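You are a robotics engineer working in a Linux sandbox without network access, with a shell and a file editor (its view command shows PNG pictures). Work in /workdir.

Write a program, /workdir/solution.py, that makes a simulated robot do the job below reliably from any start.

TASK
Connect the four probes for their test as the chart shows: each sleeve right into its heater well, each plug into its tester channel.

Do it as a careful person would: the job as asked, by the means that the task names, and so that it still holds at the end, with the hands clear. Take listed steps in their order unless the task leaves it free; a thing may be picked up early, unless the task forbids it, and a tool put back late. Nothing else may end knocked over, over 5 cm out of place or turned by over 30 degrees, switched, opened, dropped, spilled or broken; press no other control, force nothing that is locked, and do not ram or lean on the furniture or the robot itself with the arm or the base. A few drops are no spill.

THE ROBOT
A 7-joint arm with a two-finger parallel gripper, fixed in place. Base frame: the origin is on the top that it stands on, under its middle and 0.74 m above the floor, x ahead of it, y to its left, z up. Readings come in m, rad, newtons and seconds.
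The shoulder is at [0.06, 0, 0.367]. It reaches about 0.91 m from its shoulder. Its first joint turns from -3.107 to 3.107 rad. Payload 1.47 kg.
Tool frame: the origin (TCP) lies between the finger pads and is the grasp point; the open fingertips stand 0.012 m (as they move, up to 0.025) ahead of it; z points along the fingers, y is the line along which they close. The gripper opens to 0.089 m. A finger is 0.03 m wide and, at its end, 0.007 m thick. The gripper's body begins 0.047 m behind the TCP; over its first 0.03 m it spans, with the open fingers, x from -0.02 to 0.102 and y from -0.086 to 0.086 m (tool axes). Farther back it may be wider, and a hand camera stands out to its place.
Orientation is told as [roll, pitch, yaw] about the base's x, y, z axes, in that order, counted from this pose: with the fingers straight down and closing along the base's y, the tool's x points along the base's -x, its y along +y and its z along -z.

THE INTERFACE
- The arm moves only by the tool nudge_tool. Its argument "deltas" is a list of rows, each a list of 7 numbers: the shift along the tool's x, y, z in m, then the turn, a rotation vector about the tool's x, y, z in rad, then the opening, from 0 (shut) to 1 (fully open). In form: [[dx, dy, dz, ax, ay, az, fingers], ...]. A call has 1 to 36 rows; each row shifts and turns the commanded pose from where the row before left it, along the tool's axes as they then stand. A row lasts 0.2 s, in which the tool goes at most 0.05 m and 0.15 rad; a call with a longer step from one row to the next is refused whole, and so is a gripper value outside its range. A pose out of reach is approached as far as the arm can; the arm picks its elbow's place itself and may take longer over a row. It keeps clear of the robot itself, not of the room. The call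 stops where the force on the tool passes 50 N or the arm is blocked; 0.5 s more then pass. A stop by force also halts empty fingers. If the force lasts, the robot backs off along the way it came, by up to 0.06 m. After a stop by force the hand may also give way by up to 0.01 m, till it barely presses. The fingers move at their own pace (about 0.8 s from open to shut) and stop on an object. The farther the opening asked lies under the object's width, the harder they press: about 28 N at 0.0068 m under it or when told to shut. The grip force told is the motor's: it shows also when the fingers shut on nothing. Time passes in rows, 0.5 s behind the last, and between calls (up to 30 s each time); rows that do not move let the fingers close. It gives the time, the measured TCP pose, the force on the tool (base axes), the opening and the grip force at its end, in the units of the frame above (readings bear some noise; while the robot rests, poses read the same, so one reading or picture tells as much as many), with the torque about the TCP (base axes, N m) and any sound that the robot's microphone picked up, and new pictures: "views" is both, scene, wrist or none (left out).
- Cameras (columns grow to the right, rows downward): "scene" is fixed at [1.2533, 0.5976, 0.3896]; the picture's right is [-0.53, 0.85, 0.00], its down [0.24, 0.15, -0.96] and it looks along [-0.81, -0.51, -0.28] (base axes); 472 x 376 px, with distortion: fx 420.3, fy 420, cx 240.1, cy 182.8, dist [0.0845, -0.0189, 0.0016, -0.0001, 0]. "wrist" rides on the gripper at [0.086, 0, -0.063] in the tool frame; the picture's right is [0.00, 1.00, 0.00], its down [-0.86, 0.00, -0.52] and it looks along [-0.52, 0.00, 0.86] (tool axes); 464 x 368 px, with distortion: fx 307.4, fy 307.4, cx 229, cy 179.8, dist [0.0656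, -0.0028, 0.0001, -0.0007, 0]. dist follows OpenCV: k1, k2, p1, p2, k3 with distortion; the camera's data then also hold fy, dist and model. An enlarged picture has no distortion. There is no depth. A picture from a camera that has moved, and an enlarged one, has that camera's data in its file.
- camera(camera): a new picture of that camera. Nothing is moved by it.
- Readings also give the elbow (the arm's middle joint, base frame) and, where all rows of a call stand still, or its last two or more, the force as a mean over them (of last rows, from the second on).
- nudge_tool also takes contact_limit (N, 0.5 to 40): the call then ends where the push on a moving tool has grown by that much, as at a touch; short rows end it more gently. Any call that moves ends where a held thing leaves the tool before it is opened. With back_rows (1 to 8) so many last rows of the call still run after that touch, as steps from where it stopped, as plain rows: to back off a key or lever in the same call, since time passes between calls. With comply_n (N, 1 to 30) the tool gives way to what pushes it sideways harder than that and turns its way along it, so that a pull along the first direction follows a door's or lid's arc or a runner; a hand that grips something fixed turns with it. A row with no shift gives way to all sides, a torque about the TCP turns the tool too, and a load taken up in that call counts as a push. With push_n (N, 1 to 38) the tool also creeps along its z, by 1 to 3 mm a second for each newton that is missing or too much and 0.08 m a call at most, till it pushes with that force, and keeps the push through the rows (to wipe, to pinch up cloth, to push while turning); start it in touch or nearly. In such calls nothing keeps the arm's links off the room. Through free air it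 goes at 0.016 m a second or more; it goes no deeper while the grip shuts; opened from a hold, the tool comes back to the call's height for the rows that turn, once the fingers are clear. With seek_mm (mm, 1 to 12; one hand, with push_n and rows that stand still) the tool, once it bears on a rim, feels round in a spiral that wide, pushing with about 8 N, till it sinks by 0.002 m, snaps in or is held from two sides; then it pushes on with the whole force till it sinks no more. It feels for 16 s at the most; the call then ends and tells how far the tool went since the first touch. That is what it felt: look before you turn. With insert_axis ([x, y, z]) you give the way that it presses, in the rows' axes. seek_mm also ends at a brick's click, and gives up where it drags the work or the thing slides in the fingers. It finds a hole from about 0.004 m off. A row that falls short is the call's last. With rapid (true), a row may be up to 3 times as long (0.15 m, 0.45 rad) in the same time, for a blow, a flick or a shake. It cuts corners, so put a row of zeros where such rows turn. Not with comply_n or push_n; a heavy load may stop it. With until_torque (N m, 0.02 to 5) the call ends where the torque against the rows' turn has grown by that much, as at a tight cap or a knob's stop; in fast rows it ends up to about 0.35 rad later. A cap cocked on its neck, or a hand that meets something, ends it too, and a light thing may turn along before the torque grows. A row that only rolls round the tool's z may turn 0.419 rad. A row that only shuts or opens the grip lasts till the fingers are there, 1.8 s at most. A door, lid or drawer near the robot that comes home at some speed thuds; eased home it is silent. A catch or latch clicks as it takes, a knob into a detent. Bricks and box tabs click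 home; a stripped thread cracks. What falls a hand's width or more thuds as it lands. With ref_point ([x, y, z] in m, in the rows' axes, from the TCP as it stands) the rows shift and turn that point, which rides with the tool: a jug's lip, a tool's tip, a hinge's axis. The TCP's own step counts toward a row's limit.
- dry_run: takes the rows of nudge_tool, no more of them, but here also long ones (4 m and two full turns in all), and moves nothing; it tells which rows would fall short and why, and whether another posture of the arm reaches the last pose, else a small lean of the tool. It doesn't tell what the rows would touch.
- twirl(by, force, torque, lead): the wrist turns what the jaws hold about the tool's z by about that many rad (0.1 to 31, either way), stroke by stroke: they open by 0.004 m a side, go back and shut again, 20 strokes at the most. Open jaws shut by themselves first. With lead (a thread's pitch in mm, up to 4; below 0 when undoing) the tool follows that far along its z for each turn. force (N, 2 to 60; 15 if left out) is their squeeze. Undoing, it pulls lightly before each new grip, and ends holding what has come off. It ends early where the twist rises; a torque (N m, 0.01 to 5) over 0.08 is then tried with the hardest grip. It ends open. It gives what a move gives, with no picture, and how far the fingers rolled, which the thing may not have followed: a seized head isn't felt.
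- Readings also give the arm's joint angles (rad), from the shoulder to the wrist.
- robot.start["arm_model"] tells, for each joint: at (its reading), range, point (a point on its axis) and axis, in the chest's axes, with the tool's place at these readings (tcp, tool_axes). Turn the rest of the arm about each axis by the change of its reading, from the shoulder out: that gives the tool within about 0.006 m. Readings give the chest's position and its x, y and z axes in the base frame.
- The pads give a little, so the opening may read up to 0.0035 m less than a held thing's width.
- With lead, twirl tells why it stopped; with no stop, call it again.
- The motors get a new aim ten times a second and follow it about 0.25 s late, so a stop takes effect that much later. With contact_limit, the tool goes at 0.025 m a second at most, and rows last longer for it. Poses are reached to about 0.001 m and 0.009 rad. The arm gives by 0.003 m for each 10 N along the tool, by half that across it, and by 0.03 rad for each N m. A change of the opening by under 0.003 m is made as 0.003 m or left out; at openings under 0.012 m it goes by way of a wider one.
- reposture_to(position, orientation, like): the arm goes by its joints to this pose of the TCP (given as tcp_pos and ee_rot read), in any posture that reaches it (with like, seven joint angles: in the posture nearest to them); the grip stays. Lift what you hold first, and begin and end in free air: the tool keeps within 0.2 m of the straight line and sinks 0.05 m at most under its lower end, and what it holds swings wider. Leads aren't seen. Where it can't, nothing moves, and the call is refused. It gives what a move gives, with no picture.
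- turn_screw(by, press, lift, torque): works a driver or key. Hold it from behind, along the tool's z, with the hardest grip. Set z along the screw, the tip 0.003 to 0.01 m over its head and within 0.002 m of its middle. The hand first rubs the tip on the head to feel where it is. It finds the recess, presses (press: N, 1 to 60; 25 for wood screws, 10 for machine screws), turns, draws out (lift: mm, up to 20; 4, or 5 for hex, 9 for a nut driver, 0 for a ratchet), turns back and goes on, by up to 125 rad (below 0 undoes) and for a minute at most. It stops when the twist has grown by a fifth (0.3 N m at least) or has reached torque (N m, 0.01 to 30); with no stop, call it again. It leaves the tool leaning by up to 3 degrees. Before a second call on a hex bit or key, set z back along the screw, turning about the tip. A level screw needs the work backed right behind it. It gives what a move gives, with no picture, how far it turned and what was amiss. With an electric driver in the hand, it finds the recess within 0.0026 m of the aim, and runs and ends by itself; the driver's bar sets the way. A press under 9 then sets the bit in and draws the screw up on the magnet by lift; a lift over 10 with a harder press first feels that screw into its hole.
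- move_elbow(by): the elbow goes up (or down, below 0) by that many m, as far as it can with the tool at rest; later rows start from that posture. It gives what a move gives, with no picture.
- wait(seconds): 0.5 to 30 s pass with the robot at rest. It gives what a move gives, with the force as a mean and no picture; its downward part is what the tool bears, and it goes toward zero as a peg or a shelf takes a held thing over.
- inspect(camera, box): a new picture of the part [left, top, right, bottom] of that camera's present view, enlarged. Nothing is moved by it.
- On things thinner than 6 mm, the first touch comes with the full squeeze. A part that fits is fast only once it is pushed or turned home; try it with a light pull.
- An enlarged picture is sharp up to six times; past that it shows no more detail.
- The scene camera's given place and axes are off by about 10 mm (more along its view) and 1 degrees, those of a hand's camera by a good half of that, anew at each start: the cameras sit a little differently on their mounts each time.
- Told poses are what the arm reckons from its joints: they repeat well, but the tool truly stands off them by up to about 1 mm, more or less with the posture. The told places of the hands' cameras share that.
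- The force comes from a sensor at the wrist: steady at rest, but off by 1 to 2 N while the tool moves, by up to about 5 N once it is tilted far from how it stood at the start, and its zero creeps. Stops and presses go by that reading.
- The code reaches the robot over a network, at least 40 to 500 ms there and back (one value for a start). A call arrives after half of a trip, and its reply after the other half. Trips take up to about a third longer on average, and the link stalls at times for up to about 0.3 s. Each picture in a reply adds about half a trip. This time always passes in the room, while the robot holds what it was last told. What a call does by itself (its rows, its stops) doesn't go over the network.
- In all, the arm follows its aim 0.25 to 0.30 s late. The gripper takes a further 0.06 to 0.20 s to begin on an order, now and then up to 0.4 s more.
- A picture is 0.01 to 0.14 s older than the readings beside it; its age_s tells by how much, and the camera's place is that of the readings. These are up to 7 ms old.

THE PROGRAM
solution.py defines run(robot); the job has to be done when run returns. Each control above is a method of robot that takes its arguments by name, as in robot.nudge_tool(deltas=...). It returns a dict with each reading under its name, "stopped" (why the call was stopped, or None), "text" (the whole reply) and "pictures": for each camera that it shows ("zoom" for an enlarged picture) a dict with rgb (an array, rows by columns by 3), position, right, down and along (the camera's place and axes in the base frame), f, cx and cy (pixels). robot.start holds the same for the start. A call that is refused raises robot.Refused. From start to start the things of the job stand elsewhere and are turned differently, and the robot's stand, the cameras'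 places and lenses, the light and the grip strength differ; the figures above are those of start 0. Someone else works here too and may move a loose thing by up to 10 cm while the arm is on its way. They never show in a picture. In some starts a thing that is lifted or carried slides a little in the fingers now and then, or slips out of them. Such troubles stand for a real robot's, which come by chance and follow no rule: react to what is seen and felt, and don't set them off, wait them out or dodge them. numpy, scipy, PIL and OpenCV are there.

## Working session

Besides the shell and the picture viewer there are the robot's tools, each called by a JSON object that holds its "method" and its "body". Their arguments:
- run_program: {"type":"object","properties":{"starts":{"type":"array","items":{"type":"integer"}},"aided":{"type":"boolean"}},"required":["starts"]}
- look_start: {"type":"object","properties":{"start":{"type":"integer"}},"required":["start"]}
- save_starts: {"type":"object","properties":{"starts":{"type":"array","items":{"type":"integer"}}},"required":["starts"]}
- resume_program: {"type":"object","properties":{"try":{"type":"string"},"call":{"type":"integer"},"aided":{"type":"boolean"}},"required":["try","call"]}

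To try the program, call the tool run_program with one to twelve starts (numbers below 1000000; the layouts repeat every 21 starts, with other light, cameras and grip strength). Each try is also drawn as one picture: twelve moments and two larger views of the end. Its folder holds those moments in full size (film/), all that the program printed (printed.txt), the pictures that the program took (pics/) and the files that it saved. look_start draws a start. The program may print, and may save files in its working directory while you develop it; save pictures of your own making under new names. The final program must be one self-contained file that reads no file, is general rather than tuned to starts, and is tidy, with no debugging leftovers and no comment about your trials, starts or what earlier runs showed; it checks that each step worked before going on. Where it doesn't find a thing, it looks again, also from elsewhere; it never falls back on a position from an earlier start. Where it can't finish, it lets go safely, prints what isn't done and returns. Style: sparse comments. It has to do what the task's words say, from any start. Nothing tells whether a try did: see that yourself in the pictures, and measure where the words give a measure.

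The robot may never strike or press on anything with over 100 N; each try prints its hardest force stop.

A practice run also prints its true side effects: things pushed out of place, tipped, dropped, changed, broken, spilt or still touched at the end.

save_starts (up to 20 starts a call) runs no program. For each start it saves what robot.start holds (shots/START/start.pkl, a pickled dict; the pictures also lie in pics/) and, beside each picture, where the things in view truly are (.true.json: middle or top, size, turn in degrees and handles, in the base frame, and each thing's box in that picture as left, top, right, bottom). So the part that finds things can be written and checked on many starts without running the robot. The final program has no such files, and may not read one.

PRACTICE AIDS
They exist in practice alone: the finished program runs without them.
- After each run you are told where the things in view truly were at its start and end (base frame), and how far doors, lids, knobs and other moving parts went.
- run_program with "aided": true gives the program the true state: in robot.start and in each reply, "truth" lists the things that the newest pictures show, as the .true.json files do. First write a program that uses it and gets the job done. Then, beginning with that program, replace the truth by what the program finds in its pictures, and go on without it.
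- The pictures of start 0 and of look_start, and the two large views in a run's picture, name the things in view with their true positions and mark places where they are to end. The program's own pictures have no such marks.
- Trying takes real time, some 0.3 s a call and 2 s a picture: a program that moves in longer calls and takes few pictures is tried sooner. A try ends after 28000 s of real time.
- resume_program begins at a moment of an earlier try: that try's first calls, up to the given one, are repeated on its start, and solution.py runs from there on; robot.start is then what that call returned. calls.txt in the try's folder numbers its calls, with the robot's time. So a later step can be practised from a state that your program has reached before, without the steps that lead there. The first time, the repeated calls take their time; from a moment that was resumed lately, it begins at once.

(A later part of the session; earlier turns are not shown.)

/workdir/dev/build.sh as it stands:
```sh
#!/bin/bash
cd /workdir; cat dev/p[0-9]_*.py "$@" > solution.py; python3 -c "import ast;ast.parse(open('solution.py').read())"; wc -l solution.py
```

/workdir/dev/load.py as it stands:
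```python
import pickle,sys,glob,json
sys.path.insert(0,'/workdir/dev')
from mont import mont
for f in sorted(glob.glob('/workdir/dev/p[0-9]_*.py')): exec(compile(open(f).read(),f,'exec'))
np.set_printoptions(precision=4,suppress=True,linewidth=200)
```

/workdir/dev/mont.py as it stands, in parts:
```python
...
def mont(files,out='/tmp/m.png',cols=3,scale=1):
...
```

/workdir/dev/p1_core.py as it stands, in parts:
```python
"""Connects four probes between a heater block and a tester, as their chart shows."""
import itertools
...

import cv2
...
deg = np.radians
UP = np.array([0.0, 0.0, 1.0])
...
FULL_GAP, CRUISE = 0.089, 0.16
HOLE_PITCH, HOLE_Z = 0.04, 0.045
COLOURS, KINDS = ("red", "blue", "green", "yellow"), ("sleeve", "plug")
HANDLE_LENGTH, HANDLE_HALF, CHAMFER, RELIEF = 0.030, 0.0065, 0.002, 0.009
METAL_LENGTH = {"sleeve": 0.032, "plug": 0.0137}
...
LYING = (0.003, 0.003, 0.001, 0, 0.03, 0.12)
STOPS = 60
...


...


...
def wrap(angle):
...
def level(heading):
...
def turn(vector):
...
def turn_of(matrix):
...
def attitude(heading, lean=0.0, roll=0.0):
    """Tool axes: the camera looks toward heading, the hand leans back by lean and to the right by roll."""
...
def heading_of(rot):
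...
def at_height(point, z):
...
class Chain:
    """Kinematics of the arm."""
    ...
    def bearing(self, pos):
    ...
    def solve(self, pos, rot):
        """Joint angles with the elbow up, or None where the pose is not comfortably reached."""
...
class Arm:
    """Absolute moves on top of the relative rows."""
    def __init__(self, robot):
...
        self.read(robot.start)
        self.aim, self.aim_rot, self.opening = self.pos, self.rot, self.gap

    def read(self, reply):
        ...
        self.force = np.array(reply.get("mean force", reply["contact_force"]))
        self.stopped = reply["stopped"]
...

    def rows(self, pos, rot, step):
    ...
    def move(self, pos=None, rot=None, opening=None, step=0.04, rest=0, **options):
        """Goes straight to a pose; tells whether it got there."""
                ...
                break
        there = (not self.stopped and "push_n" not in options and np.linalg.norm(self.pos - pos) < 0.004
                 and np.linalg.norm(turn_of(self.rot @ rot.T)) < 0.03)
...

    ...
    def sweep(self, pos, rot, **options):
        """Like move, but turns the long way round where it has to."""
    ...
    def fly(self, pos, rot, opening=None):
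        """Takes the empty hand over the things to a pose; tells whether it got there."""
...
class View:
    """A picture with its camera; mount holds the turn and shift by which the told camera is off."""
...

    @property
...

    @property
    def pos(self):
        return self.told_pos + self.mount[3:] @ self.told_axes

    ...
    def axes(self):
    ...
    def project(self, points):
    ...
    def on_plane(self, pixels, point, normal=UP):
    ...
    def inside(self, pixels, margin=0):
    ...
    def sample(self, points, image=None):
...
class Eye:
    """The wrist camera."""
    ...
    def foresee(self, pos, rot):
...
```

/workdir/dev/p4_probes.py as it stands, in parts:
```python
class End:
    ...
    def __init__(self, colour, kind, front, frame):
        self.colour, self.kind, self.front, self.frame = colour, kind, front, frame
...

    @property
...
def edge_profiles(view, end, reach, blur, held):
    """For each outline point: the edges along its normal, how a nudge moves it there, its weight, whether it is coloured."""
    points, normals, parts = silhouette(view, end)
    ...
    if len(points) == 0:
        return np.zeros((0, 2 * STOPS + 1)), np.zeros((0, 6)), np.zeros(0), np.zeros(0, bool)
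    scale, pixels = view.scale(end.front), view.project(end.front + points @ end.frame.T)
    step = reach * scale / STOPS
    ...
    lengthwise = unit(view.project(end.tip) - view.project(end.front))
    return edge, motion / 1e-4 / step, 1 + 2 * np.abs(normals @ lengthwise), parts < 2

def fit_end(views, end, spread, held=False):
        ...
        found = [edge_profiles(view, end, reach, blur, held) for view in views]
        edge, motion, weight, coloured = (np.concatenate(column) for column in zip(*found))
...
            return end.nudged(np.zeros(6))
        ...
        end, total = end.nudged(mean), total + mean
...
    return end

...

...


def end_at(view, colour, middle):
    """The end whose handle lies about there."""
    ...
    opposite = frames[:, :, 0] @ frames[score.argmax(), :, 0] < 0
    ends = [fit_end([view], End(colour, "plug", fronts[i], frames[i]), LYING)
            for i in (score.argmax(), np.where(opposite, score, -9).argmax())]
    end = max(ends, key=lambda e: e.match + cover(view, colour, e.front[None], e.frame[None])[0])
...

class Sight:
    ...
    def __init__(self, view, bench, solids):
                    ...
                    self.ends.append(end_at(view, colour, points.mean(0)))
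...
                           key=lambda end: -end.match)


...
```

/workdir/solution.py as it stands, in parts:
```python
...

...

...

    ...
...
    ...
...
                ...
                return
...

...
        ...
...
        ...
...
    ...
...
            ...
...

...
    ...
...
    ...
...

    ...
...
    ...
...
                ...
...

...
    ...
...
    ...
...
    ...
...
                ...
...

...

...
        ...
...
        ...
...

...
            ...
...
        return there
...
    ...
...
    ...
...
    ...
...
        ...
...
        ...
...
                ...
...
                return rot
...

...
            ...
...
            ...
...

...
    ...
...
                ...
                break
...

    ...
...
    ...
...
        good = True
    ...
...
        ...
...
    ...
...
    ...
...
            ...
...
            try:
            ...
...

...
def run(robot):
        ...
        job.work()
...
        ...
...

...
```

```bash
cd /workdir; python3 - <<'E'
s=open('/workdir/dev/p4_probes.py').read()
s=s.replace("        self.match = self.far_match = 0.0\n","        self.match = 0.0\n")
s=s.replace('''    far = along > METAL_LENGTH["plug"] + 0.003
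    end.match, end.far_match = strength(mean)[along < 0].mean(), strength(mean)[far].sum() / max(far.sum(), 1)
''','''    end.match = strength(mean)[coloured].mean()
''')
s=s.replace("edge, motion, weight, along =","edge, motion, weight, coloured =").replace("if (along < 0).sum() < 10:","if coloured.sum() < 10:")
s=s.replace("np.where(parts < 2, -1.0, points[:, 0])","parts < 2").replace("np.zeros(0), np.zeros(0)\n","np.zeros(0), np.zeros(0, bool)\n")
s=s.replace("its weight, where it is.","its weight, whether it is coloured.")
s=s.replace('''def end_at(''','''def kind_of(view, end):
    """A sleeve's metal goes on, whiter and brighter than the table, where a plug's pin has ended."""
    x, y = np.meshgrid(np.arange(0.018, 0.0301, 0.001), np.array([-9, -7, -2, -1, 0, 1, 2, 7, 9]) / 1000)
    rgb = view.sample(end.at(x) + y[..., None] * end.frame[:, 1])
    plain, shade = tints(rgb, 0.1).max(2) < 0.6, np.log(rgb + 10.0)
    core, flank = shade[plain & (np.abs(y) < 0.003)], shade[plain & (np.abs(y) > 0.003)]
    if min(len(core), len(flank)) < 5:
        return "plug"
    red, _, blue = np.median(core, 0) - np.median(flank, 0)
    gleam = np.percentile(core.mean(1), 85) - np.median(flank.mean(1))
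    return "sleeve" if (blue - red) / 0.15 + min(gleam, 0.2) / 0.3 > 0.85 else "plug"


def end_at(''')
s=s.replace('''End(colour, "sleeve", fronts[i], frames[i])''','''End(colour, "plug", fronts[i], frames[i])''')
s=s.replace('''    return end if end.far_match > 0.3 else fit_end([view], End(colour, "plug", end.front, end.frame), LYING)''',
'''    return end if kind_of(view, end) == "plug" else fit_end([view], End(colour, "sleeve", end.front, end.frame), LYING)''')
s=s.replace('''        self.ends = sorted((end for end in self.ends if end.match > 0.3), key=lambda end: -end.match)
''','''        self.ends = sorted((end for end in self.ends if end.match > 0.33
                            and view.inside(view.project(end.at(np.array([-0.036, 0.028]))), 1).all()),
                           key=lambda end: -end.match)
''').replace("        self.rejected = [end for end in self.ends if end.match <= 0.3] #D\n","")
open('/workdir/dev/p4_probes.py','w').write(s)
s=open('/workdir/dev/p1_core.py').read()
s=s.replace('''class Failed(Exception):
    pass
''','''class Setback(Exception):
    """A step that did not work."""
''')
s=s.replace("import itertools\n","import itertools\nfrom collections import Counter, namedtuple\n")
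s=s.replace('''STOPS = 60
''','''STOPS = 60
FINGERTIP, FINGER_HALF, FINGER_THICK = 0.0255, 0.015, 0.007
LEAN, GRIP_BACK, CARRY, LEAD_LENGTH = deg(5), 0.020, 0.1, 0.39
''')
s=s.replace('''    @property
    def pos(self):''','''    @property
    def pose(self):
        return self.pos, self.axes.T

    @property
    def pos(self):''')
s=s.replace('''        self.stopped = reply["stopped"]
''','''        self.stopped = reply["stopped"]
        self.snaps += "snap" in reply["text"]
''').replace('''        self.robot, self.chain = robot, Chain(robot.start)
''','''        self.robot, self.chain, self.snaps = robot, Chain(robot.start), 0
''')
s=s.replace('''        there = (not self.stopped and''','''        there = (not self.stopped and "push_n" not in options and''')
open('/workdir/dev/p1_core.py','w').write(s)
E
cat > dev/p5_job.py <<'E'

Grip = namedtuple("Grip", "pos rot opening point heading behind")


def hand_points(opening):
    """Points that fill the fingers, the gripper and its camera, in the tool's axes."""
    half = opening / 2
    blocks = ((-FINGER_HALF, FINGER_HALF, half + FINGER_THICK, 0.005, FINGERTIP), (-0.016, 0.016, half + 0.018, -0.02, 0.005),
              (-0.02, 0.02, half + 0.036, -0.035, -0.02), (-0.02, 0.02, half + 0.046, -0.08, -0.035),
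              (0.02, 0.11, 0.045, -0.1, -0.045), (-0.04, 0.04, 0.055, -0.2, -0.08))
    return np.vstack([np.stack(np.meshgrid(np.linspace(x0, x1, 4), np.linspace(-y, y, 5), np.linspace(z0, z1, 6)), -1)
                      .reshape(-1, 3) for x0, x1, y, z0, z1 in blocks])


def gap_to(points, low, high):
    return np.linalg.norm(points - np.clip(points, low, high), axis=1).min()


def grip_pose(point, rot, opening, floor):
    """Tool position that has the point between the fingers, their lowest corner no lower than floor."""
    lowest = (point[2] + FINGERTIP * rot[2, 2] - FINGER_HALF * abs(rot[2, 0])
              - (opening / 2 + FINGER_THICK) * abs(rot[2, 1]))
    return point - rot[:, 2] * max(0.0185, (lowest - floor) / rot[2, 2])


def flat(points, origin, heading):
    """Distances along a heading and across it."""
    return np.abs((points - origin) @ np.array([level(heading), level(heading + np.pi / 2)]).T).T


class Station:
    """The arm, its camera and the fixed things: finds the boxes and reads the chart."""

    def __init__(self, robot):
        self.arm = Arm(robot)
        self.eye = Eye(robot, self.arm)
        self.boxes, self.wiring, self.placed, self.bench = {}, {}, set(), None

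    def look_at(self, target, heading, lean, distance, row=0.0, points=None, margin=10):
        """A picture of the target from that side, or None where the arm cannot go there."""
        rot = attitude(heading, lean)
        pos = self.eye.tool_for(rot, target, distance, row)
        return self.eye.look(points, margin) if self.arm.fly(pos, rot) else None

    def find_boxes(self):
        self.arm.move([self.arm.pos[0], max(self.arm.pos[1], 0.1), 0.4], opening=FULL_GAP)
        for heading, y, x in itertools.product(deg([-90, -60, -120]), (0.27, 0.37, 0.17), (0.55, 0.4, 0.66)):
            if self.arm.fly(np.array([x, y, 0.27]), attitude(heading, deg(25))):
                self.boxes.update({kind: box for kind, (box, _) in find_boxes(self.eye.look()).items()})
            if len(self.boxes) == 2:
                return
        raise Setback("the heater and the tester were not both found")

    def calibrate(self):
        """Looks at both rows of holes from several sides; gives the labels over them."""
        sightings, labels = [], {}
        sides = ((0, 25, 0.26), (-35, 10, 0.24), (0, -8, 0.3), (35, 10, 0.24), (0, 10, 0.17),
                 (15, 35, 0.22), (-15, 0, 0.2), (-20, 30, 0.3), (20, 15, 0.3))
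        for kind, box in self.boxes.items():
            for aside, lean, distance in sides:
                if sum(k == kind for _, k, _ in sightings) >= 5 and labels[kind] is not None:
                    break
                face = box.corners((-0.08, 0, HOLE_Z - 0.01), (0.08, 0, HOLE_Z + 0.045))
                view = self.look_at(box.middle, box.heading + deg(aside), deg(lean), distance, 0.0, face, 6)
                found = view and find_boxes(view).get(kind)
                if found:
                    sightings.append((view, kind, found[1]))
                    if labels.get(kind) is None:
                        labels[kind] = read_labels(view, found[0])
        if any(labels.get(kind) is None for kind in KINDS) or len(sightings) < 6:
            raise Setback("the holes and their labels could not be made out")
        miss = calibrate(self.boxes, sightings, self.eye.mount)
        say("rms", miss, len(sightings), self.eye.mount, [(b.middle, round(wrap(b.heading), 4)) for b in self.boxes.values()]) #D
        if miss > 0.001:
            raise Setback("the views of the holes do not agree")
        self.bench = Box((self.boxes["sleeve"].middle + self.boxes["plug"].middle) / 2, self.boxes["sleeve"].heading)
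        return labels

    def read_chart(self, labels):
        """Reads the chart from one side after another until two readings agree."""
        bench, readings = self.bench, []
        across, up = np.meshgrid(np.arange(-0.42, 0.42, 0.001), np.arange(0.2, -0.2, -0.001))
        sheet = bench.at(0, -0.2, 0.17) + across[..., None] * bench.right + up[..., None] * (0.87 * UP + 0.5 * bench.inward)
        for right, (lean, distance) in itertools.product((0, 0.1, -0.1, 0.2, -0.2), ((30, 0.5), (18, 0.46), (35, 0.56))):
            view = self.look_at(bench.at(right, -0.18, 0.17), bench.heading, deg(lean), distance, deg(-3))
            wiring = view and read_chart(view.sample(sheet), labels)
            say("chart", wiring and list(wiring.values())) #D
            if wiring and wiring in readings:
                self.wiring = wiring
                return
            readings.append(wiring)
        raise Setback("the chart could not be read")

    def home(self, key):
        """An end as it sits when it is right in its hole."""
        box = self.boxes[key[1]]
        return End(*key, box.holes[self.wiring[key]], turn(box.heading * UP))

    def sight(self, view):
        solids = [box.corners((-0.1, -0.11, 0), (0.1, 0.004, 0.118)) for box in self.boxes.values()]
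        solids += [Box(self.home(key).front, self.bench.heading).corners((-0.009, 0, 0.036), (0.009, 0.036, 0.054))
                   for key in self.placed]
        return Sight(view, self.bench, solids)

    def clearance(self, pos, rot, opening):
        """How near the hand would come to the boxes, the chart, the robot's stand and the ends in their holes."""
        points = pos + hand_points(opening) @ rot.T
        gaps = [gap_to(box.local(points), (-0.096, -0.11, 0), (0.096, 0, 0.115)) for box in self.boxes.values()]
        gaps += [gap_to(self.bench.local(points), (-0.4, -0.4, 0), (0.4, -0.09, 0.37)),
                 gap_to(points, (-0.1, -0.1, 0), (0.142, 0.215, 0.1)), gap_to(points, (-0.02, -0.08, 0), (0.135, 0.08, 0.45))]
        gaps += [gap_to(Box(self.home(key).front, self.bench.heading).local(points), (-0.007, 0, 0), (0.007, 0.045, 0.052))
                 for key in self.placed]
        return min(gaps)

    def allows(self, pos, rot, opening):
        """The joint angles for a pose that is clear and in reach, else None."""
        clear = min(self.clearance(pos + rise * UP, rot, opening) for rise in (0, 0.03)) > 0.005
        return self.arm.chain.solve(pos, rot) if clear else None


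class Job(Station):
    """Takes the ends to their holes, and shifts those that cannot be taken where they lie."""

    def __init__(self, robot):
        super().__init__(robot)
        self.setbacks, self.last, self.sights, self.loose = Counter(), None, [], {}
        self.random = np.random.default_rng(0)

    def survey(self):
        """Looks over the table in front of the boxes and notes the loose ends."""
        self.sights, self.loose = [], {}
        shift = self.random.uniform(-1, 1, 2) * min(0.06, 0.02 * sum(self.setbacks.values()))
        for x in (0.33, 0.66):
            middle = self.bench.at(0, 0.17 + shift[1], 0)
            view = self.look_at(np.array([x + shift[0], middle[1], 0]), self.bench.heading, deg(-20), 0.44, deg(-9))
            if view:
                tag(f"survey") #D
                self.sights.append(self.sight(view))
        for end, sight in sorted(((e, s) for s in self.sights for e in s.ends), key=lambda pair: -pair[0].match):
            key = end.colour, end.kind
            if key not in self.placed and key not in self.loose:
                self.loose[key] = end, sight
        say("loose", [(k[0][0] + k[1][0], e.front[:2].round(3).tolist(), round(np.degrees(e.heading)), round(e.match, 2)) for k, (e, _) in self.loose.items()]) #D

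    def look_down(self, point):
        """A sight of the table round a point, from as nearly straight above as the arm reaches."""
        patch = at_height(point, 0) + np.array([[0.085, 0.085, 0], [-0.085, -0.085, 0]])
        for inward, aside in itertools.product((0, 0.05, 0.1, 0.17, -0.06), (0, -60, -90)):
            rot = attitude(self.bench.heading + deg(aside), deg(-20))
            above = at_height(point, 0) - inward * level(self.arm.chain.bearing(point))
            pos = self.eye.tool_for(rot, above, 0.29, deg(-11))
            if self.clearance(pos, rot, FULL_GAP) > 0.02 and self.arm.fly(pos, rot, FULL_GAP):
                view = self.eye.look(patch, 0)
                tag("down") #D
                return self.sight(view)
        raise Setback("no view from above")

    def handle_grips(self, end, sight):
        """Yields (cost, grip, whether the end can go to its hole in that grip), cheapest first."""
        others = np.vstack([spots for colour, spots in sight.spots.items() if colour != end.colour])
        own = sight.spots[end.colour]
        leads = np.vstack([others, own[flat(own, end.front, end.heading)[1] > 0.012]])
        along, across = flat(others, end.middle, end.heading)
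        over = others[(along < 0.014) & (across < 0.004)]
        bodies = [e.at(np.linspace(-HANDLE_LENGTH, METAL_LENGTH[e.kind], 20)) for e in sight.ends
                  if np.linalg.norm(e.middle - end.middle) > 0.008]
        bodies = np.vstack(bodies + [np.zeros((0, 3))])
        options = []
        for skew, flip, roll, back, slack in itertools.product(
                deg([0, -10, 10, -20, 20]), (0, 1), deg([0, -10, 10, -20, 20]), (GRIP_BACK, 0.031, 0.003), (0.014, 0.007)):
            heading, point = end.heading + skew + np.pi * flip, end.at(-back)
            opening = 2 * HANDLE_HALF + slack + HANDLE_LENGTH * abs(np.sin(skew)) + 0.01 * abs(roll)
            aside = point + level(heading + np.pi / 2) * np.tan(roll) * point[2]

            def meets(points, margin):
                along, across = flat(points, aside, heading)
                return ((along < FINGER_HALF + margin) & (across < opening / 2 + FINGER_THICK + margin)).any()

            if meets(over, 0.002) or meets(bodies, HANDLE_HALF):
                continue
            floor = 0.0048 if meets(leads, 0.001) else 0.0012
            rot = attitude(heading, 0 if flip else LEAN + np.clip(end.pitch, 0, 0.3), roll)
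            pos = grip_pose(point, rot, opening, floor)
            depth = FINGERTIP - np.linalg.norm(pos - point)
            if depth > -0.0015:
                fit = not flip and back == GRIP_BACK and depth > 0.0015
                cost = abs(skew) + abs(roll) + (0.014 - slack) * 10 + (floor > 0.002) * 0.3 + (not fit) * 1.5
                options.append((cost, Grip(pos, rot, opening, point, heading - np.pi * flip, back), fit))
        for cost, grip, fit in sorted(options, key=lambda option: option[0]):
            joints = self.allows(grip.pos, grip.rot, grip.opening)
            if joints is not None:
                facing = wrap(self.arm.chain.bearing(grip.pos) - np.pi - self.bench.heading)
                yield cost, grip, fit and abs(joints[6] - facing) < deg(165)

    def lead_grip(self, key, sight, end=None, near=None):
        """A grip on a free stretch of the lead, as near to that end of it as can be, or None."""
        points = sight.leads[key[0]]
        if near is not None:
            points = points[np.linalg.norm((points - near)[:, :2], axis=1) < 0.04]
        if len(points) < 10:
            return None
        other = self.partner(key)
        if end:
            behind = np.linalg.norm(points - end.front, axis=1)
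        else:
            behind = LEAD_LENGTH + 0.07 - np.linalg.norm(points - (other.front if other else points[0]), axis=1)
        others = np.vstack([spots for colour, spots in sight.spots.items() if colour != key[0]])
        rank = np.abs(behind - 0.06) + self.random.uniform(0, 0.02 * self.setbacks[key] + 1e-4, len(points))
        for i in np.argsort(rank)[::2]:
            stretch = sight.leads[key[0]][np.linalg.norm(sight.leads[key[0]] - points[i], axis=1) < 0.014]
            point = stretch.mean(0)
            way = np.linalg.svd(stretch - point, full_matrices=False)[2][0]
            way *= np.sign(way @ (end.front - point if end else point - (other.front if other else points[0]))) or 1
            heading = np.arctan2(way[1], way[0])
            along, across = flat(sight.spots[key[0]], point, heading)
            crowd = np.vstack([others, sight.spots[key[0]][across > 0.0065]])
            along, across = flat(crowd, point, heading)
            if len(stretch) < 15 or ((along < FINGER_HALF + 0.002) & (across < 0.0185)).any():
                continue
            for flip in (0, 1):
                rot = attitude(heading + np.pi * flip)
                pos = at_height(point, FINGERTIP - 0.001)
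                joints = self.allows(pos, rot, 0.02)
                if joints is not None and abs(joints[6]) < 2.4:
                    return Grip(pos, rot, 0.02, point, heading, behind[i])
        return None

    def partner(self, key):
        """The other end of the same probe, if it is known."""
        other = key[0], KINDS[1 - KINDS.index(key[1])]
        return self.home(other) if other in self.placed else self.loose.get(other, [None])[0]

    def landing(self, key, grip):
        """A tool pose that lays the gripped probe down with its end free, in reach and turned the right way."""
        busy = [s.spots[colour] for s in self.sights for colour in COLOURS if colour != key[0]]
        busy += [e.at(np.linspace(0, METAL_LENGTH[e.kind], 5)) for k, (e, _) in self.loose.items() if k[0] != key[0]]
        busy = cKDTree(np.vstack(busy + [[[9, 9, 9]]])[:, :2])
        other, chain = self.partner(key), self.arm.chain
        tied = other is not None and (other.colour, other.kind) in self.placed
        right, out, spin = (v.ravel() for v in np.meshgrid(
            np.arange(-0.4, 0.4, 0.015), np.arange(0.09, 0.25, 0.015), deg(np.arange(-90, 91, 15))))
        fronts = at_height(self.bench.middle, 0) + np.outer(right, self.bench.right) - np.outer(out, self.bench.inward)
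        ways = np.array([level(grip.heading + s) for s in spin])
        points = fronts - ways * grip.behind
        line = fronts[:, None] + ways[:, None] * np.linspace(-0.05, 0.02, 8)[:, None]
        room = busy.query(line[..., :2])[0].min(1)
        travel = np.linalg.norm((points - grip.point)[:, :2], axis=1)
        sideways = np.abs(np.cross(ways, points - grip.point)[:, 2])
        cost = (travel + 0.06 * np.abs(spin) + 8 * np.maximum(0.03 + 0.05 * grip.behind - room, 0)
                + 4 * grip.behind * (sideways + grip.behind * np.abs(spin)))
        cost += self.random.uniform(0, 0.05 * self.setbacks[key] + 1e-4, len(cost))
        reach = np.linalg.norm(fronts[:, :2] - chain.points[0, :2], axis=1)
        good = (reach < 0.69) & (fronts[:, 0] > 0.22) & (travel + 0.05 * np.abs(spin) > 0.03)
        good &= np.abs(self.bench.local(points)[:, 1] - 0.17) < 0.1
        if tied:
            span = points - other.at(-0.09)
            good &= np.linalg.norm(span[:, :2], axis=1) < LEAD_LENGTH - 0.06 - grip.behind
            cost += 0.15 * (1 - (ways * span).sum(1) / np.linalg.norm(span[:, :2], axis=1))
        start = chain.solve(grip.pos, grip.rot)
        for i in np.flatnonzero(good)[np.argsort(cost[good])][:600]:
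            twist = turn(spin[i] * UP)
            pos, rot = at_height(points[i], grip.point[2]) + twist @ (grip.pos - grip.point), twist @ grip.rot
            again = at_height(fronts[i] - ways[i] * GRIP_BACK, 0.028)
            last = wrap(chain.bearing(again) - np.pi - grip.heading - spin[i])
            if not -2.85 < last < 1.0 or self.allows(again, attitude(grip.heading + spin[i], LEAN), 0.04) is None:
                continue
            joints = self.allows(pos, rot, 0.025)
            if joints is not None and abs(joints[6] - start[6] + spin[i]) < 1.5:
                say("  landing", fronts[i], np.degrees([grip.heading + spin[i], spin[i]]), "room", room[i], "behind", grip.behind) #D
                return pos, rot
        raise Setback("no free place to lay it down")

    def hover(self, grip):
        if not self.arm.fly(grip.pos + 0.06 * UP, grip.rot, grip.opening):
            raise Setback("the arm did not get there")

    def close(self, grip, least, most):
        """Comes down on a grip and shuts the fingers on something of about the right width."""
        arm = self.arm
        arm.move(grip.pos + 0.025 * UP, grip.rot, grip.opening, contact_limit=8, step=0.005)
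        arm.move(grip.pos, contact_limit=4, step=0.002)
        say("  down", (arm.pos - grip.pos) * 1000, arm.stopped and arm.stopped[:30], arm.force) #D
        if np.linalg.norm(arm.pos - grip.pos) > 0.0055:
            raise Setback("something is in the fingers' way")
        arm.move(opening=0, rest=3)
        say("  gap", arm.gap, arm.force) #D
        if not least < arm.gap < most:
            raise Setback("the fingers did not close on it")

    def carry(self, pos, rot, **options):
        """Moves what is held, and sees that it still is."""
        gap = self.arm.gap
        there = self.arm.sweep(pos, rot, **{"step": 0.025, **options})
        if self.arm.gap < 0.6 * gap:
            say("  LOST", gap, self.arm.gap, self.arm.stopped) #D
            raise Setback("it slipped out of the fingers")
        return there

    def outward(self, pos):
        """The place at carrying height over pos, or as much farther from the boxes as the hand needs to turn."""
        return at_height(pos, CARRY) - self.bench.inward * max(0.0, 0.1 - self.bench.local(pos)[1])

    def lift(self):
        self.carry(at_height(self.arm.aim, CARRY), self.arm.aim_rot, step=0.015)
        self.carry(self.outward(self.arm.aim), self.arm.aim_rot)

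    def let_go(self):
        """Sets down what is held, opens and rises."""
        arm = self.arm
        if arm.opening == 0 and arm.gap > 0.0015 and arm.pos[2] > 0.04:
            arm.move(self.outward(arm.aim), step=0.02)
            arm.move(at_height(arm.aim, 0.06), step=0.02)
            arm.move(at_height(arm.aim, 0.03), contact_limit=4, step=0.004)
        arm.move(opening=max(arm.opening, arm.gap + 0.009, 0.016) if arm.opening == 0 else None, rest=2)
        arm.move(at_height(arm.aim, max(arm.aim[2], CRUISE)), step=0.02)

    def shift(self, key, grip, width):
        """Lays a probe's end somewhere better."""
        pos, rot = self.landing(key, grip)
        self.hover(grip)
        self.close(grip, *width)
        self.lift()
        self.carry(at_height(pos, CARRY), rot)
        self.carry(pos + 0.03 * UP, rot, step=0.02)
        self.carry(pos + 0.002 * UP, rot, contact_limit=4, step=0.004)
        self.eye.look(); tag("laid") #D
        self.arm.move(opening=0.022, rest=2)

    def look_in_hand(self, held):
        return self.eye.look(held.at(np.array([-0.045, METAL_LENGTH[held.kind] + 0.04])), 3)

    def take(self, end, sight, grip):
        """Grips an end by its handle; gives it as it is held, with the picture that shows it so."""
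        self.hover(grip)
        view = self.eye.look(end.at(np.array([-0.05, 0.05])) + [[0, 0, -0.006], [0, 0, 0.04]], 12)
        ray = (sight.view.pos - end.middle) / (sight.view.pos - end.middle)[2]
        fronts = end.front + np.outer(np.arange(-0.002, 0.045, 0.001), ray)
        score = cover(view, end.colour, fronts, np.array([end.frame] * len(fronts)))
        front = fronts[score > score.max() - 0.05].mean(0)
        end = fit_end([sight.view, view], End(end.colour, end.kind, front, end.frame), (0.003, 0.003, 0.003, 0, 0.1, 0.05))
        tag("near", end); say("  near", end.front, np.degrees([end.heading, end.pitch]), end.match, score.max()) #D
        lying = end.middle[2] < HANDLE_HALF + 0.0015 and abs(end.pitch) < 0.05
        if lying:
            end = End(end.colour, end.kind, view.on_plane(view.project(end.front), HANDLE_HALF * UP), turn(end.heading * UP))
        end = fit_end([view], end, (0.001, 0.001, 0, 0, 0, 0.02))
        if end.match < 0.35:
            raise Setback("it is no longer where it was")
        grip = next((g for _, g, fit in self.handle_grips(end, sight) if fit), None)
        if grip is None:
            raise Setback("it cannot be taken as it lies")
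        self.close(grip, 0.0115, 0.015)
        heading = heading_of(self.arm.rot)
        frame = turn(heading * UP) @ turn([0, -end.pitch, 0])
        middle = end.middle - self.arm.rot[:, 1] * ((end.middle - self.arm.pos) @ self.arm.rot[:, 1])
        held = End(end.colour, end.kind, middle + frame[:, 0] * HANDLE_LENGTH / 2, frame)
        view = self.look_in_hand(held)
        prior = held #D
        held = fit_end([view], held, (0.002, 0.0015, 0 if lying else 0.001, 0, 0 if lying else 0.06, 0), True)
        tag("grip", held); say("  grip", lying, (held.tip - prior.tip) @ prior.frame * 1000, np.degrees(held.pitch), held.match) #D
        if held.match < 0.2:
            raise Setback("the fingers hold something else")
        return held, view

    def poise(self, key, axis, tip):
        """Tool axes that point the held end straight at its hole; axis and tip are in the tool's axes."""
        home = self.home(key)
        lean = np.arctan2(axis[2], -axis[0])
        for roll in deg([0, 8, -8, 16, -16]):
            rot = attitude(home.heading, lean, roll)
            if all(self.arm.chain.solve(home.tip - rot @ tip + away, rot) is not None
                   for away in ([0.015, 0, 0], CARRY * UP / 2 - 0.08 * home.frame[:, 0])):
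                if self.clearance(home.tip - rot @ tip, rot, 0.014) < 0.0008:
                    raise Setback("it sits too deep in the fingers")
                return rot
        raise Setback("its hole is out of reach")

    def present(self, key, held, view):
        """Brings a held end before its hole and sees how it sits; gives its tip in the tool's axes, and the hole."""
        arm, home = self.arm, self.home(key)
        axis, tip = arm.rot.T @ held.frame[:, 0], arm.rot.T @ (held.tip - arm.pos)
        self.lift()
        for attempt in range(4):
            rot = self.poise(key, axis, tip)
            pos = home.at(-0.016) - 0.004 * UP - rot @ tip
            if attempt == 0:
                self.carry(self.outward(pos), rot)
                self.carry(at_height(pos, CARRY), rot)
            if not self.carry(pos, rot, contact_limit=8, step=0.005, rest=1):
                raise Setback("the way to the hole is barred")
            before = view
            view = self.eye.look(np.vstack([held.carried(before.pose, self.eye.foresee(arm.pos, arm.rot).pose).at(-0.045),
                                            home.front + 0.012 * UP]), 3)
            expected = held.carried(before.pose, view.pose)
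            held = fit_end([view], expected, (0.001, 0.0003, 0.002, 0, 0.05, 0), True)
            if held.match < 0.3:
                guesses = [expected.nudged(np.array([0, 0, z, 0, tilt, 0])) for z in (0, -0.005) for tilt in (-0.2, 0, 0.2)]
                held = max((fit_end([view], e, (0.002, 0.0003, 0.003, 0, 0.1, 0), True) for e in guesses), key=lambda e: e.match)
            tag("poise", held); say("  poise", (held.tip - expected.tip) @ expected.frame * 1000, np.degrees([held.pitch - expected.pitch, held.pitch]), held.match, arm.gap) #D
            axis, tip = arm.rot.T @ held.frame[:, 0], arm.rot.T @ (held.tip - arm.pos)
            if held.match < 0.25 or abs(held.pitch) > 0.4 or (held.middle - arm.pos) @ arm.rot[:, 2] > FINGERTIP + 0.0005:
                raise Setback("it has slid too far in the fingers")
            if abs(held.pitch) < 0.05 and np.linalg.norm(held.tip - expected.tip) < 0.003:
                return self.poise(key, axis, tip), tip, hole_seen(view, home)
        raise Setback("it keeps sliding in the fingers")

    def push_home(self, tip, hole, inward):
        """Pushes a held end that has entered its hole until it snaps in; tells whether it is in."""
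        arm, snaps = self.arm, self.arm.snaps
        for limit in (22, 28, 32):
            missing = (hole - arm.pos - arm.rot @ tip) @ inward
            arm.move(arm.aim + inward * (missing + 0.004), step=0.0015, contact_limit=limit)
            say("  push", limit, (hole - arm.pos - arm.rot @ tip) * 1000, arm.force, arm.snaps - snaps, bool(arm.stopped), arm.gap) #D
            if arm.snaps > snaps:
                return True
        return (hole - arm.pos - arm.rot @ tip) @ inward < 0.002

    def insert(self, key, rot, tip, hole):
        arm, inward, length = self.arm, self.home(key).frame[:, 0], METAL_LENGTH[key[1]]

        def depth():
            return (arm.pos + arm.rot @ tip - hole) @ inward

        snaps = arm.snaps
        for attempt, (right, up) in enumerate(((0, 0), (0, 0), (0, -1.5), (0, 1.5), (1.5, 0), (-1.5, 0))):
            start = hole - 0.003 * inward + (right * self.bench.right + up * UP) / 1000 - rot @ tip
            self.carry(start, rot, step=0.005, contact_limit=15, rest=1)
            if attempt == 0:
                self.carry(arm.aim + (start - arm.pos), rot, rest=1)
                self.carry(arm.aim + 0.0095 * inward, rot, step=0.001, contact_limit=5)
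            else:
                self.carry(arm.aim, rot, push_n=12, seek_mm=4, insert_axis=(rot.T @ inward).tolist(), rest=2)
            say("  enter", attempt, (arm.pos + arm.rot @ tip - hole) @ np.array([self.bench.right, UP, inward]).T * 1000, arm.force, turn_of(arm.rot @ rot.T), arm.stopped and arm.stopped[17:70]) #D
            if depth() > 0.005 and (arm.snaps > snaps or self.push_home(tip, hole + length * inward, inward)):
                return
            self.eye.look(np.array([arm.pos + arm.rot @ tip - 0.08 * inward, hole + 0.012 * UP]), 3); tag("jam") #D
            deep = depth() > 0.008
            self.carry(arm.aim - inward * (depth() + 0.003), arm.aim_rot, step=0.003, contact_limit=30)
            if deep:
                break
        raise Setback("it would not go into its hole")

    def release(self, key):
        arm = self.arm
        arm.move(opening=0.021, rest=2)
        self.placed.add(key)
        arm.move(arm.aim - 0.004 * self.home(key).frame[:, 0])
        arm.move(at_height(arm.aim, CRUISE), step=0.02)

    def standoff(self, key, view):
        """How far an end stands out of its hole, or None if it is not in it."""
        home = self.home(key)
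        guesses = [home.nudged(np.array([-out, 0, 0, 0, 0, 0])) for out in np.arange(0, METAL_LENGTH[key[1]], 0.005)]
        end = max((fit_end([view], e, (0.003, 0.001, 0.0005, 0, 0.02, 0.02)) for e in guesses), key=lambda e: e.match)
        tag("seat", end); say("  seat", key, (end.front - home.front) @ home.frame * 1000, end.match) #D
        return (home.front - end.front) @ home.frame[:, 0] if end.match > 0.3 else None

    def check(self):
        """Looks at the ends in their holes; tells whether all of them are right in."""
        good = True
        for kind, box in self.boxes.items():
            for key in sorted(k for k in self.placed if k[1] == kind):
                pass
        return good

    def advance(self, key):
        """Connects an end, or else lays it so that it can be connected."""
        end, sight = self.loose.get(key, (None, None))
        if end and np.linalg.norm(end.middle[:2] - self.arm.chain.points[0, :2]) < 0.75:
            sight = self.look_down(end.middle)
            near = [e for e in sight.ends if e.colour == key[0] and np.linalg.norm(e.middle - end.middle) < 0.06]
            if not near and not self.setbacks[key]:
                raise Setback("it is no longer where it was")
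            end = near[0] if near else end
            if end.kind != key[1] and (key[0], end.kind) not in self.placed:
                key = key[0], end.kind
            end.kind = key[1]
            _, grip, fit = next(self.handle_grips(end, sight), (None, None, False)) if near else (None, None, False)
            say("  above", key, end.front, np.degrees(end.heading), end.match, grip and (grip.pos[2], grip.opening, grip.behind, np.degrees(wrap(grip.heading - end.heading)), grip.rot[2, 1].round(2)), fit) #D
            if fit and self.setbacks[key] % 3 != 2:
                held, view = self.take(end, sight, grip)
                self.insert(key, *self.present(key, held, view))
                return self.release(key)
            if grip and self.setbacks[key] % 6 != 5:
                return self.shift(key, grip, (0.007, 0.019))
        grips = [self.lead_grip(key, s, end) for s in self.sights]
        grip = min((g for g in grips if g), key=lambda g: g.behind, default=None)
        grip = grip and self.lead_grip(key, self.look_down(grip.point), end, grip.point)
        if grip is None:
            raise Setback("no free stretch of its lead is in reach")
        say("  lead", grip.point, np.degrees(grip.heading), grip.behind) #D
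        self.shift(key, grip, (0.0015, 0.0075))

    def urgency(self, key):
        """Lower for the ends to take first: of a probe already begun, sleeves, those near the boxes and lying free."""
        begun = any(k[0] == key[0] for k in self.placed)
        cost = 0.25 * self.setbacks[key] - 1.0 * begun - 0.4 * (key == self.last) + 0.7 * (key[1] == "plug" and not begun)
        if key not in self.loose:
            return cost + 0.6
        ends = [end for k, (end, _) in self.loose.items() if k[0] == key[0]]
        ready = next(self.handle_grips(*self.loose[key]), (0, None, False))[2]
        return cost + min(self.bench.local(end.middle)[1] for end in ends) + 0.06 * (not ready)

    def work(self):
        self.find_boxes()
        self.read_chart(self.calibrate())
        for _ in range(40):
            open_ends = [key for key in self.wiring if key not in self.placed]
            if not open_ends:
                if self.check():
                    return
                continue
            self.survey()
            key = min(open_ends, key=self.urgency)
            say(f"== {self.arm.reply['time']:.0f}s", key, dict(self.setbacks)) #D
            try:
                self.advance(key)
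                self.setbacks[key] += key == self.last and key not in self.placed
            except Setback as setback:
                say("  SETBACK", setback) #D
                self.setbacks[key] += 1
            self.last = key
            self.let_go()
        raise Setback("too many steps went wrong")


def hole_seen(view, home):
    """The middle of a hole as the picture shows it, looked for close to where it is expected."""
    radius = 0.0043 if home.kind == "sleeve" else 0.0023
    angles = np.linspace(0, 2 * np.pi, 24, endpoint=False)
    ring = np.outer(np.cos(angles), home.frame[:, 1]) + np.outer(np.sin(angles), UP)
    offsets = np.array([y * home.frame[:, 1] + z * UP for y, z in itertools.product(np.arange(-0.002, 0.0021, 0.0001), repeat=2)])
    grey = cv2.GaussianBlur(np.log(view.rgb.mean(2, dtype=np.float32) + 10), (0, 0), 1)
    inner, outer = (view.sample(home.front + offsets[:, None] + ring * (radius + side), grey) for side in (-0.0003, 0.0003))
    contrast = np.clip(outer - inner, -0.3, 0.3).mean(1)
    say("  hole", offsets[contrast.argmax()] * 1000, contrast.max()) #D
    return home.front + offsets[contrast.argmax()] * (contrast.max() > 0.12)


def run(robot):
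    job = Job(robot)
    try:
        job.work()
        print("All four probes are connected as the chart shows.")
    except Setback as setback:
        job.let_go()
        missing = [" ".join(key) for key in itertools.product(COLOURS, KINDS) if key not in job.placed]
        print(f"Not done, as {setback}. Not connected: {', '.join(missing) or 'unsure'}.")
E
cat > dev/dbg2.py <<'E'

import pickle, sys, time
np.set_printoptions(precision=3, suppress=True, linewidth=250, legacy="1.25")
LOG = open("log.txt", "w"); PICS = []
def say(*a):
    print(*a, file=LOG, flush=True)
_look = Eye.look
def look(self, points=None, margin=10):
    v = _look(self, points, margin); arm = self.arm
    if not PICS or PICS[-1]["id"] != id(v) or PICS[-1]["P"]["rgb"] is not v.rgb:
        PICS.append(dict(id=id(v), P=dict(rgb=v.rgb, position=v.told_pos, right=v.told_axes[0], down=v.told_axes[1], along=v.told_axes[2], f=v.focal[0], fy=v.focal[1], cx=v.middle[0], cy=v.middle[1], dist=v.dist), p=arm.pos, R=arm.rot, q=arm.joints, gap=arm.gap, mount=v.mount.copy(), t=arm.reply["time"]))
    return v
Eye.look = look
def tag(name, end=None):
    PICS[-1]["tag"] = name
    if end is not None: PICS[-1].setdefault("ends", []).append((end.colour, end.kind, end.front, end.frame))
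    say(f"  [{len(PICS)-1} {name}]", end="") if False else print(f"  [{len(PICS)-1}]", end="", file=LOG)
_init = Job.__init__; JOB = []
def init(self, robot):
    _init(self, robot); JOB.append(self)
Job.__init__ = init
_run = run
def run(robot):
    try: _run(robot)
    finally:
        j = JOB[0]; PICS[0]["boxes"] = {k: (b.middle, b.heading) for k, b in j.boxes.items()}
        pickle.dump(PICS, open("log.pkl", "wb")); say("END", j.arm.reply["time"], len(PICS), dict(j.setbacks))
E
cat > dev/show.py <<'E'
import sys
args=sys.argv[1:]
exec(open('/workdir/dev/load.py').read())
L=pickle.load(open(args[0]+'/log.pkl','rb'))
if len(args)==1:
    print([(i,l.get('tag')) for i,l in enumerate(L)]); sys.exit()
ims=[]
sel=eval(args[1])
if isinstance(sel,str): sel=[i for i,l in enumerate(L) if l.get('tag') in sel.split(',')]
for i in sel:
    v=View(L[i]['P'],L[i]['mount']); im=(np.clip((v.rgb/255.)**0.75,0,1)*255).astype(np.uint8)
    for e in L[i].get('ends',[]):
        e=End(*e); p,n,k=silhouette(v,e)
        for q in v.project(e.front+p@e.frame.T): cv2.circle(im,(int(q[0]*16),int(q[1]*16)),14,(0,255,255),-1,cv2.LINE_AA,4)
    cv2.putText(im,f"{i} {L[i].get('tag')}",(3,16),0,0.55,(255,0,255),1); ims.append(im)
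mont(ims,cols=int(args[2]),scale=float(args[3]))
E
dev/build.sh dev/dbg2.py
```

```text
1233 solution.py
```

{"method": "run_program", "body": {"starts": [1,3]}}

```text
start 1: the program ran to its end; ended at 1778 s after 1088 calls; force stops 6, the hardest at 56 N; side effects: none; picture: runs/012_start1/film.png
truly, at the start (base frame, m): red probe lead middle [0.438, 0.286, 0.003]; red probe sleeve middle [0.664, 0.264, 0.007], turned 6.0 degrees; red jack plug middle [0.223, 0.308, 0.007], turned 148.0 degrees; blue probe lead middle [0.544, 0.354, 0.003]; blue probe sleeve middle [0.77, 0.349, 0.007], turned -1.0 degrees; blue jack plug middle [0.327, 0.359, 0.007], turned -176.0 degrees; green probe lead middle [0.509, 0.161, 0.003]; green probe sleeve middle [0.734, 0.14, 0.007], turned -2.0 degrees; green jack plug middle [0.293, 0.182, 0.007], turned 172.0 degrees; yellow probe lead middle [0.638, 0.227, 0.003]; yellow probe sleeve middle [0.858, 0.177, 0.007], turned -20.0 degrees; yellow jack plug middle [0.426, 0.274, 0.007], turned 173.0 degrees
truly, at the end (base frame, m): red probe lead middle [0.578, 0.198, 0.025]; red probe sleeve middle [0.73, 0.104, 0.045], turned -180.0 degrees; red jack plug middle [0.43, 0.113, 0.045], turned 161.0 degrees; blue probe lead middle [0.623, 0.256, 0.019]; blue probe sleeve middle [0.69, 0.104, 0.045], turned 179.0 degrees; blue jack plug middle [0.505, 0.186, 0.009], turned -88.0 degrees; green probe lead middle [0.513, 0.229, 0.016]; green probe sleeve middle [0.636, 0.327, 0.007], turned 93.0 degrees; green jack plug middle [0.39, 0.113, 0.045], turned 60.0 degrees; yellow probe lead middle [0.514, 0.218, 0.019]; yellow probe sleeve middle [0.61, 0.104, 0.045], turned 171.0 degrees;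 yellow jack plug middle [0.47, 0.113, 0.045], turned 91.0 degrees; test chart middle [0.487, -0.161, 0.173], turned -179.0 degrees
Not done, as too many steps went wrong. Not connected: blue plug, green sleeve.

start 3: the program ran to its end; ended at 57 s after 51 calls; force stops 0; side effects: none; picture: runs/012_start3/film.png
truly, at the start (base frame, m): red probe lead middle [0.622, 0.204, 0.003]; red probe sleeve middle [0.848, 0.219, 0.007], turned 14.0 degrees; red jack plug middle [0.406, 0.185, 0.007], turned 155.0 degrees; blue probe lead middle [0.484, 0.252, 0.003]; blue probe sleeve middle [0.708, 0.287, 0.007], turned 9.0 degrees; blue jack plug middle [0.27, 0.218, 0.007], turned -166.0 degrees; green probe lead middle [0.612, 0.107, 0.003]; green probe sleeve middle [0.838, 0.111, 0.007], turned 4.0 degrees; green jack plug middle [0.395, 0.103, 0.007], turned 178.0 degrees; yellow probe lead middle [0.476, 0.211, 0.003]; yellow probe sleeve middle [0.698, 0.246, 0.007], turned 0.0 degrees; yellow jack plug middle [0.265, 0.166, 0.007], turned -162.0 degrees
truly, at the end (base frame, m): red probe lead middle [0.622, 0.204, 0.003]; red probe sleeve middle [0.848, 0.219, 0.007], turned 14.0 degrees; red jack plug middle [0.406, 0.185, 0.007], turned 155.0 degrees; blue probe lead middle [0.484, 0.252, 0.003]; blue probe sleeve middle [0.708, 0.287, 0.007], turned 9.0 degrees; blue jack plug middle [0.27, 0.218, 0.007], turned -166.0 degrees; green probe lead middle [0.612, 0.107, 0.003]; green probe sleeve middle [0.838, 0.111, 0.007], turned 4.0 degrees; yellow probe lead middle [0.476, 0.211, 0.003]; yellow probe sleeve middle [0.698, 0.246, 0.007], turned 0.0 degrees; yellow jack plug middle [0.265, 0.166, 0.007], turned -162.0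 degrees; test chart middle [0.512, -0.195, 0.173], turned 174.0 degrees
Not done, as the views of the holes do not agree. Not connected: red sleeve, red plug, blue sleeve, blue plug, green sleeve, green plug, yellow sleeve, yellow plug.
```

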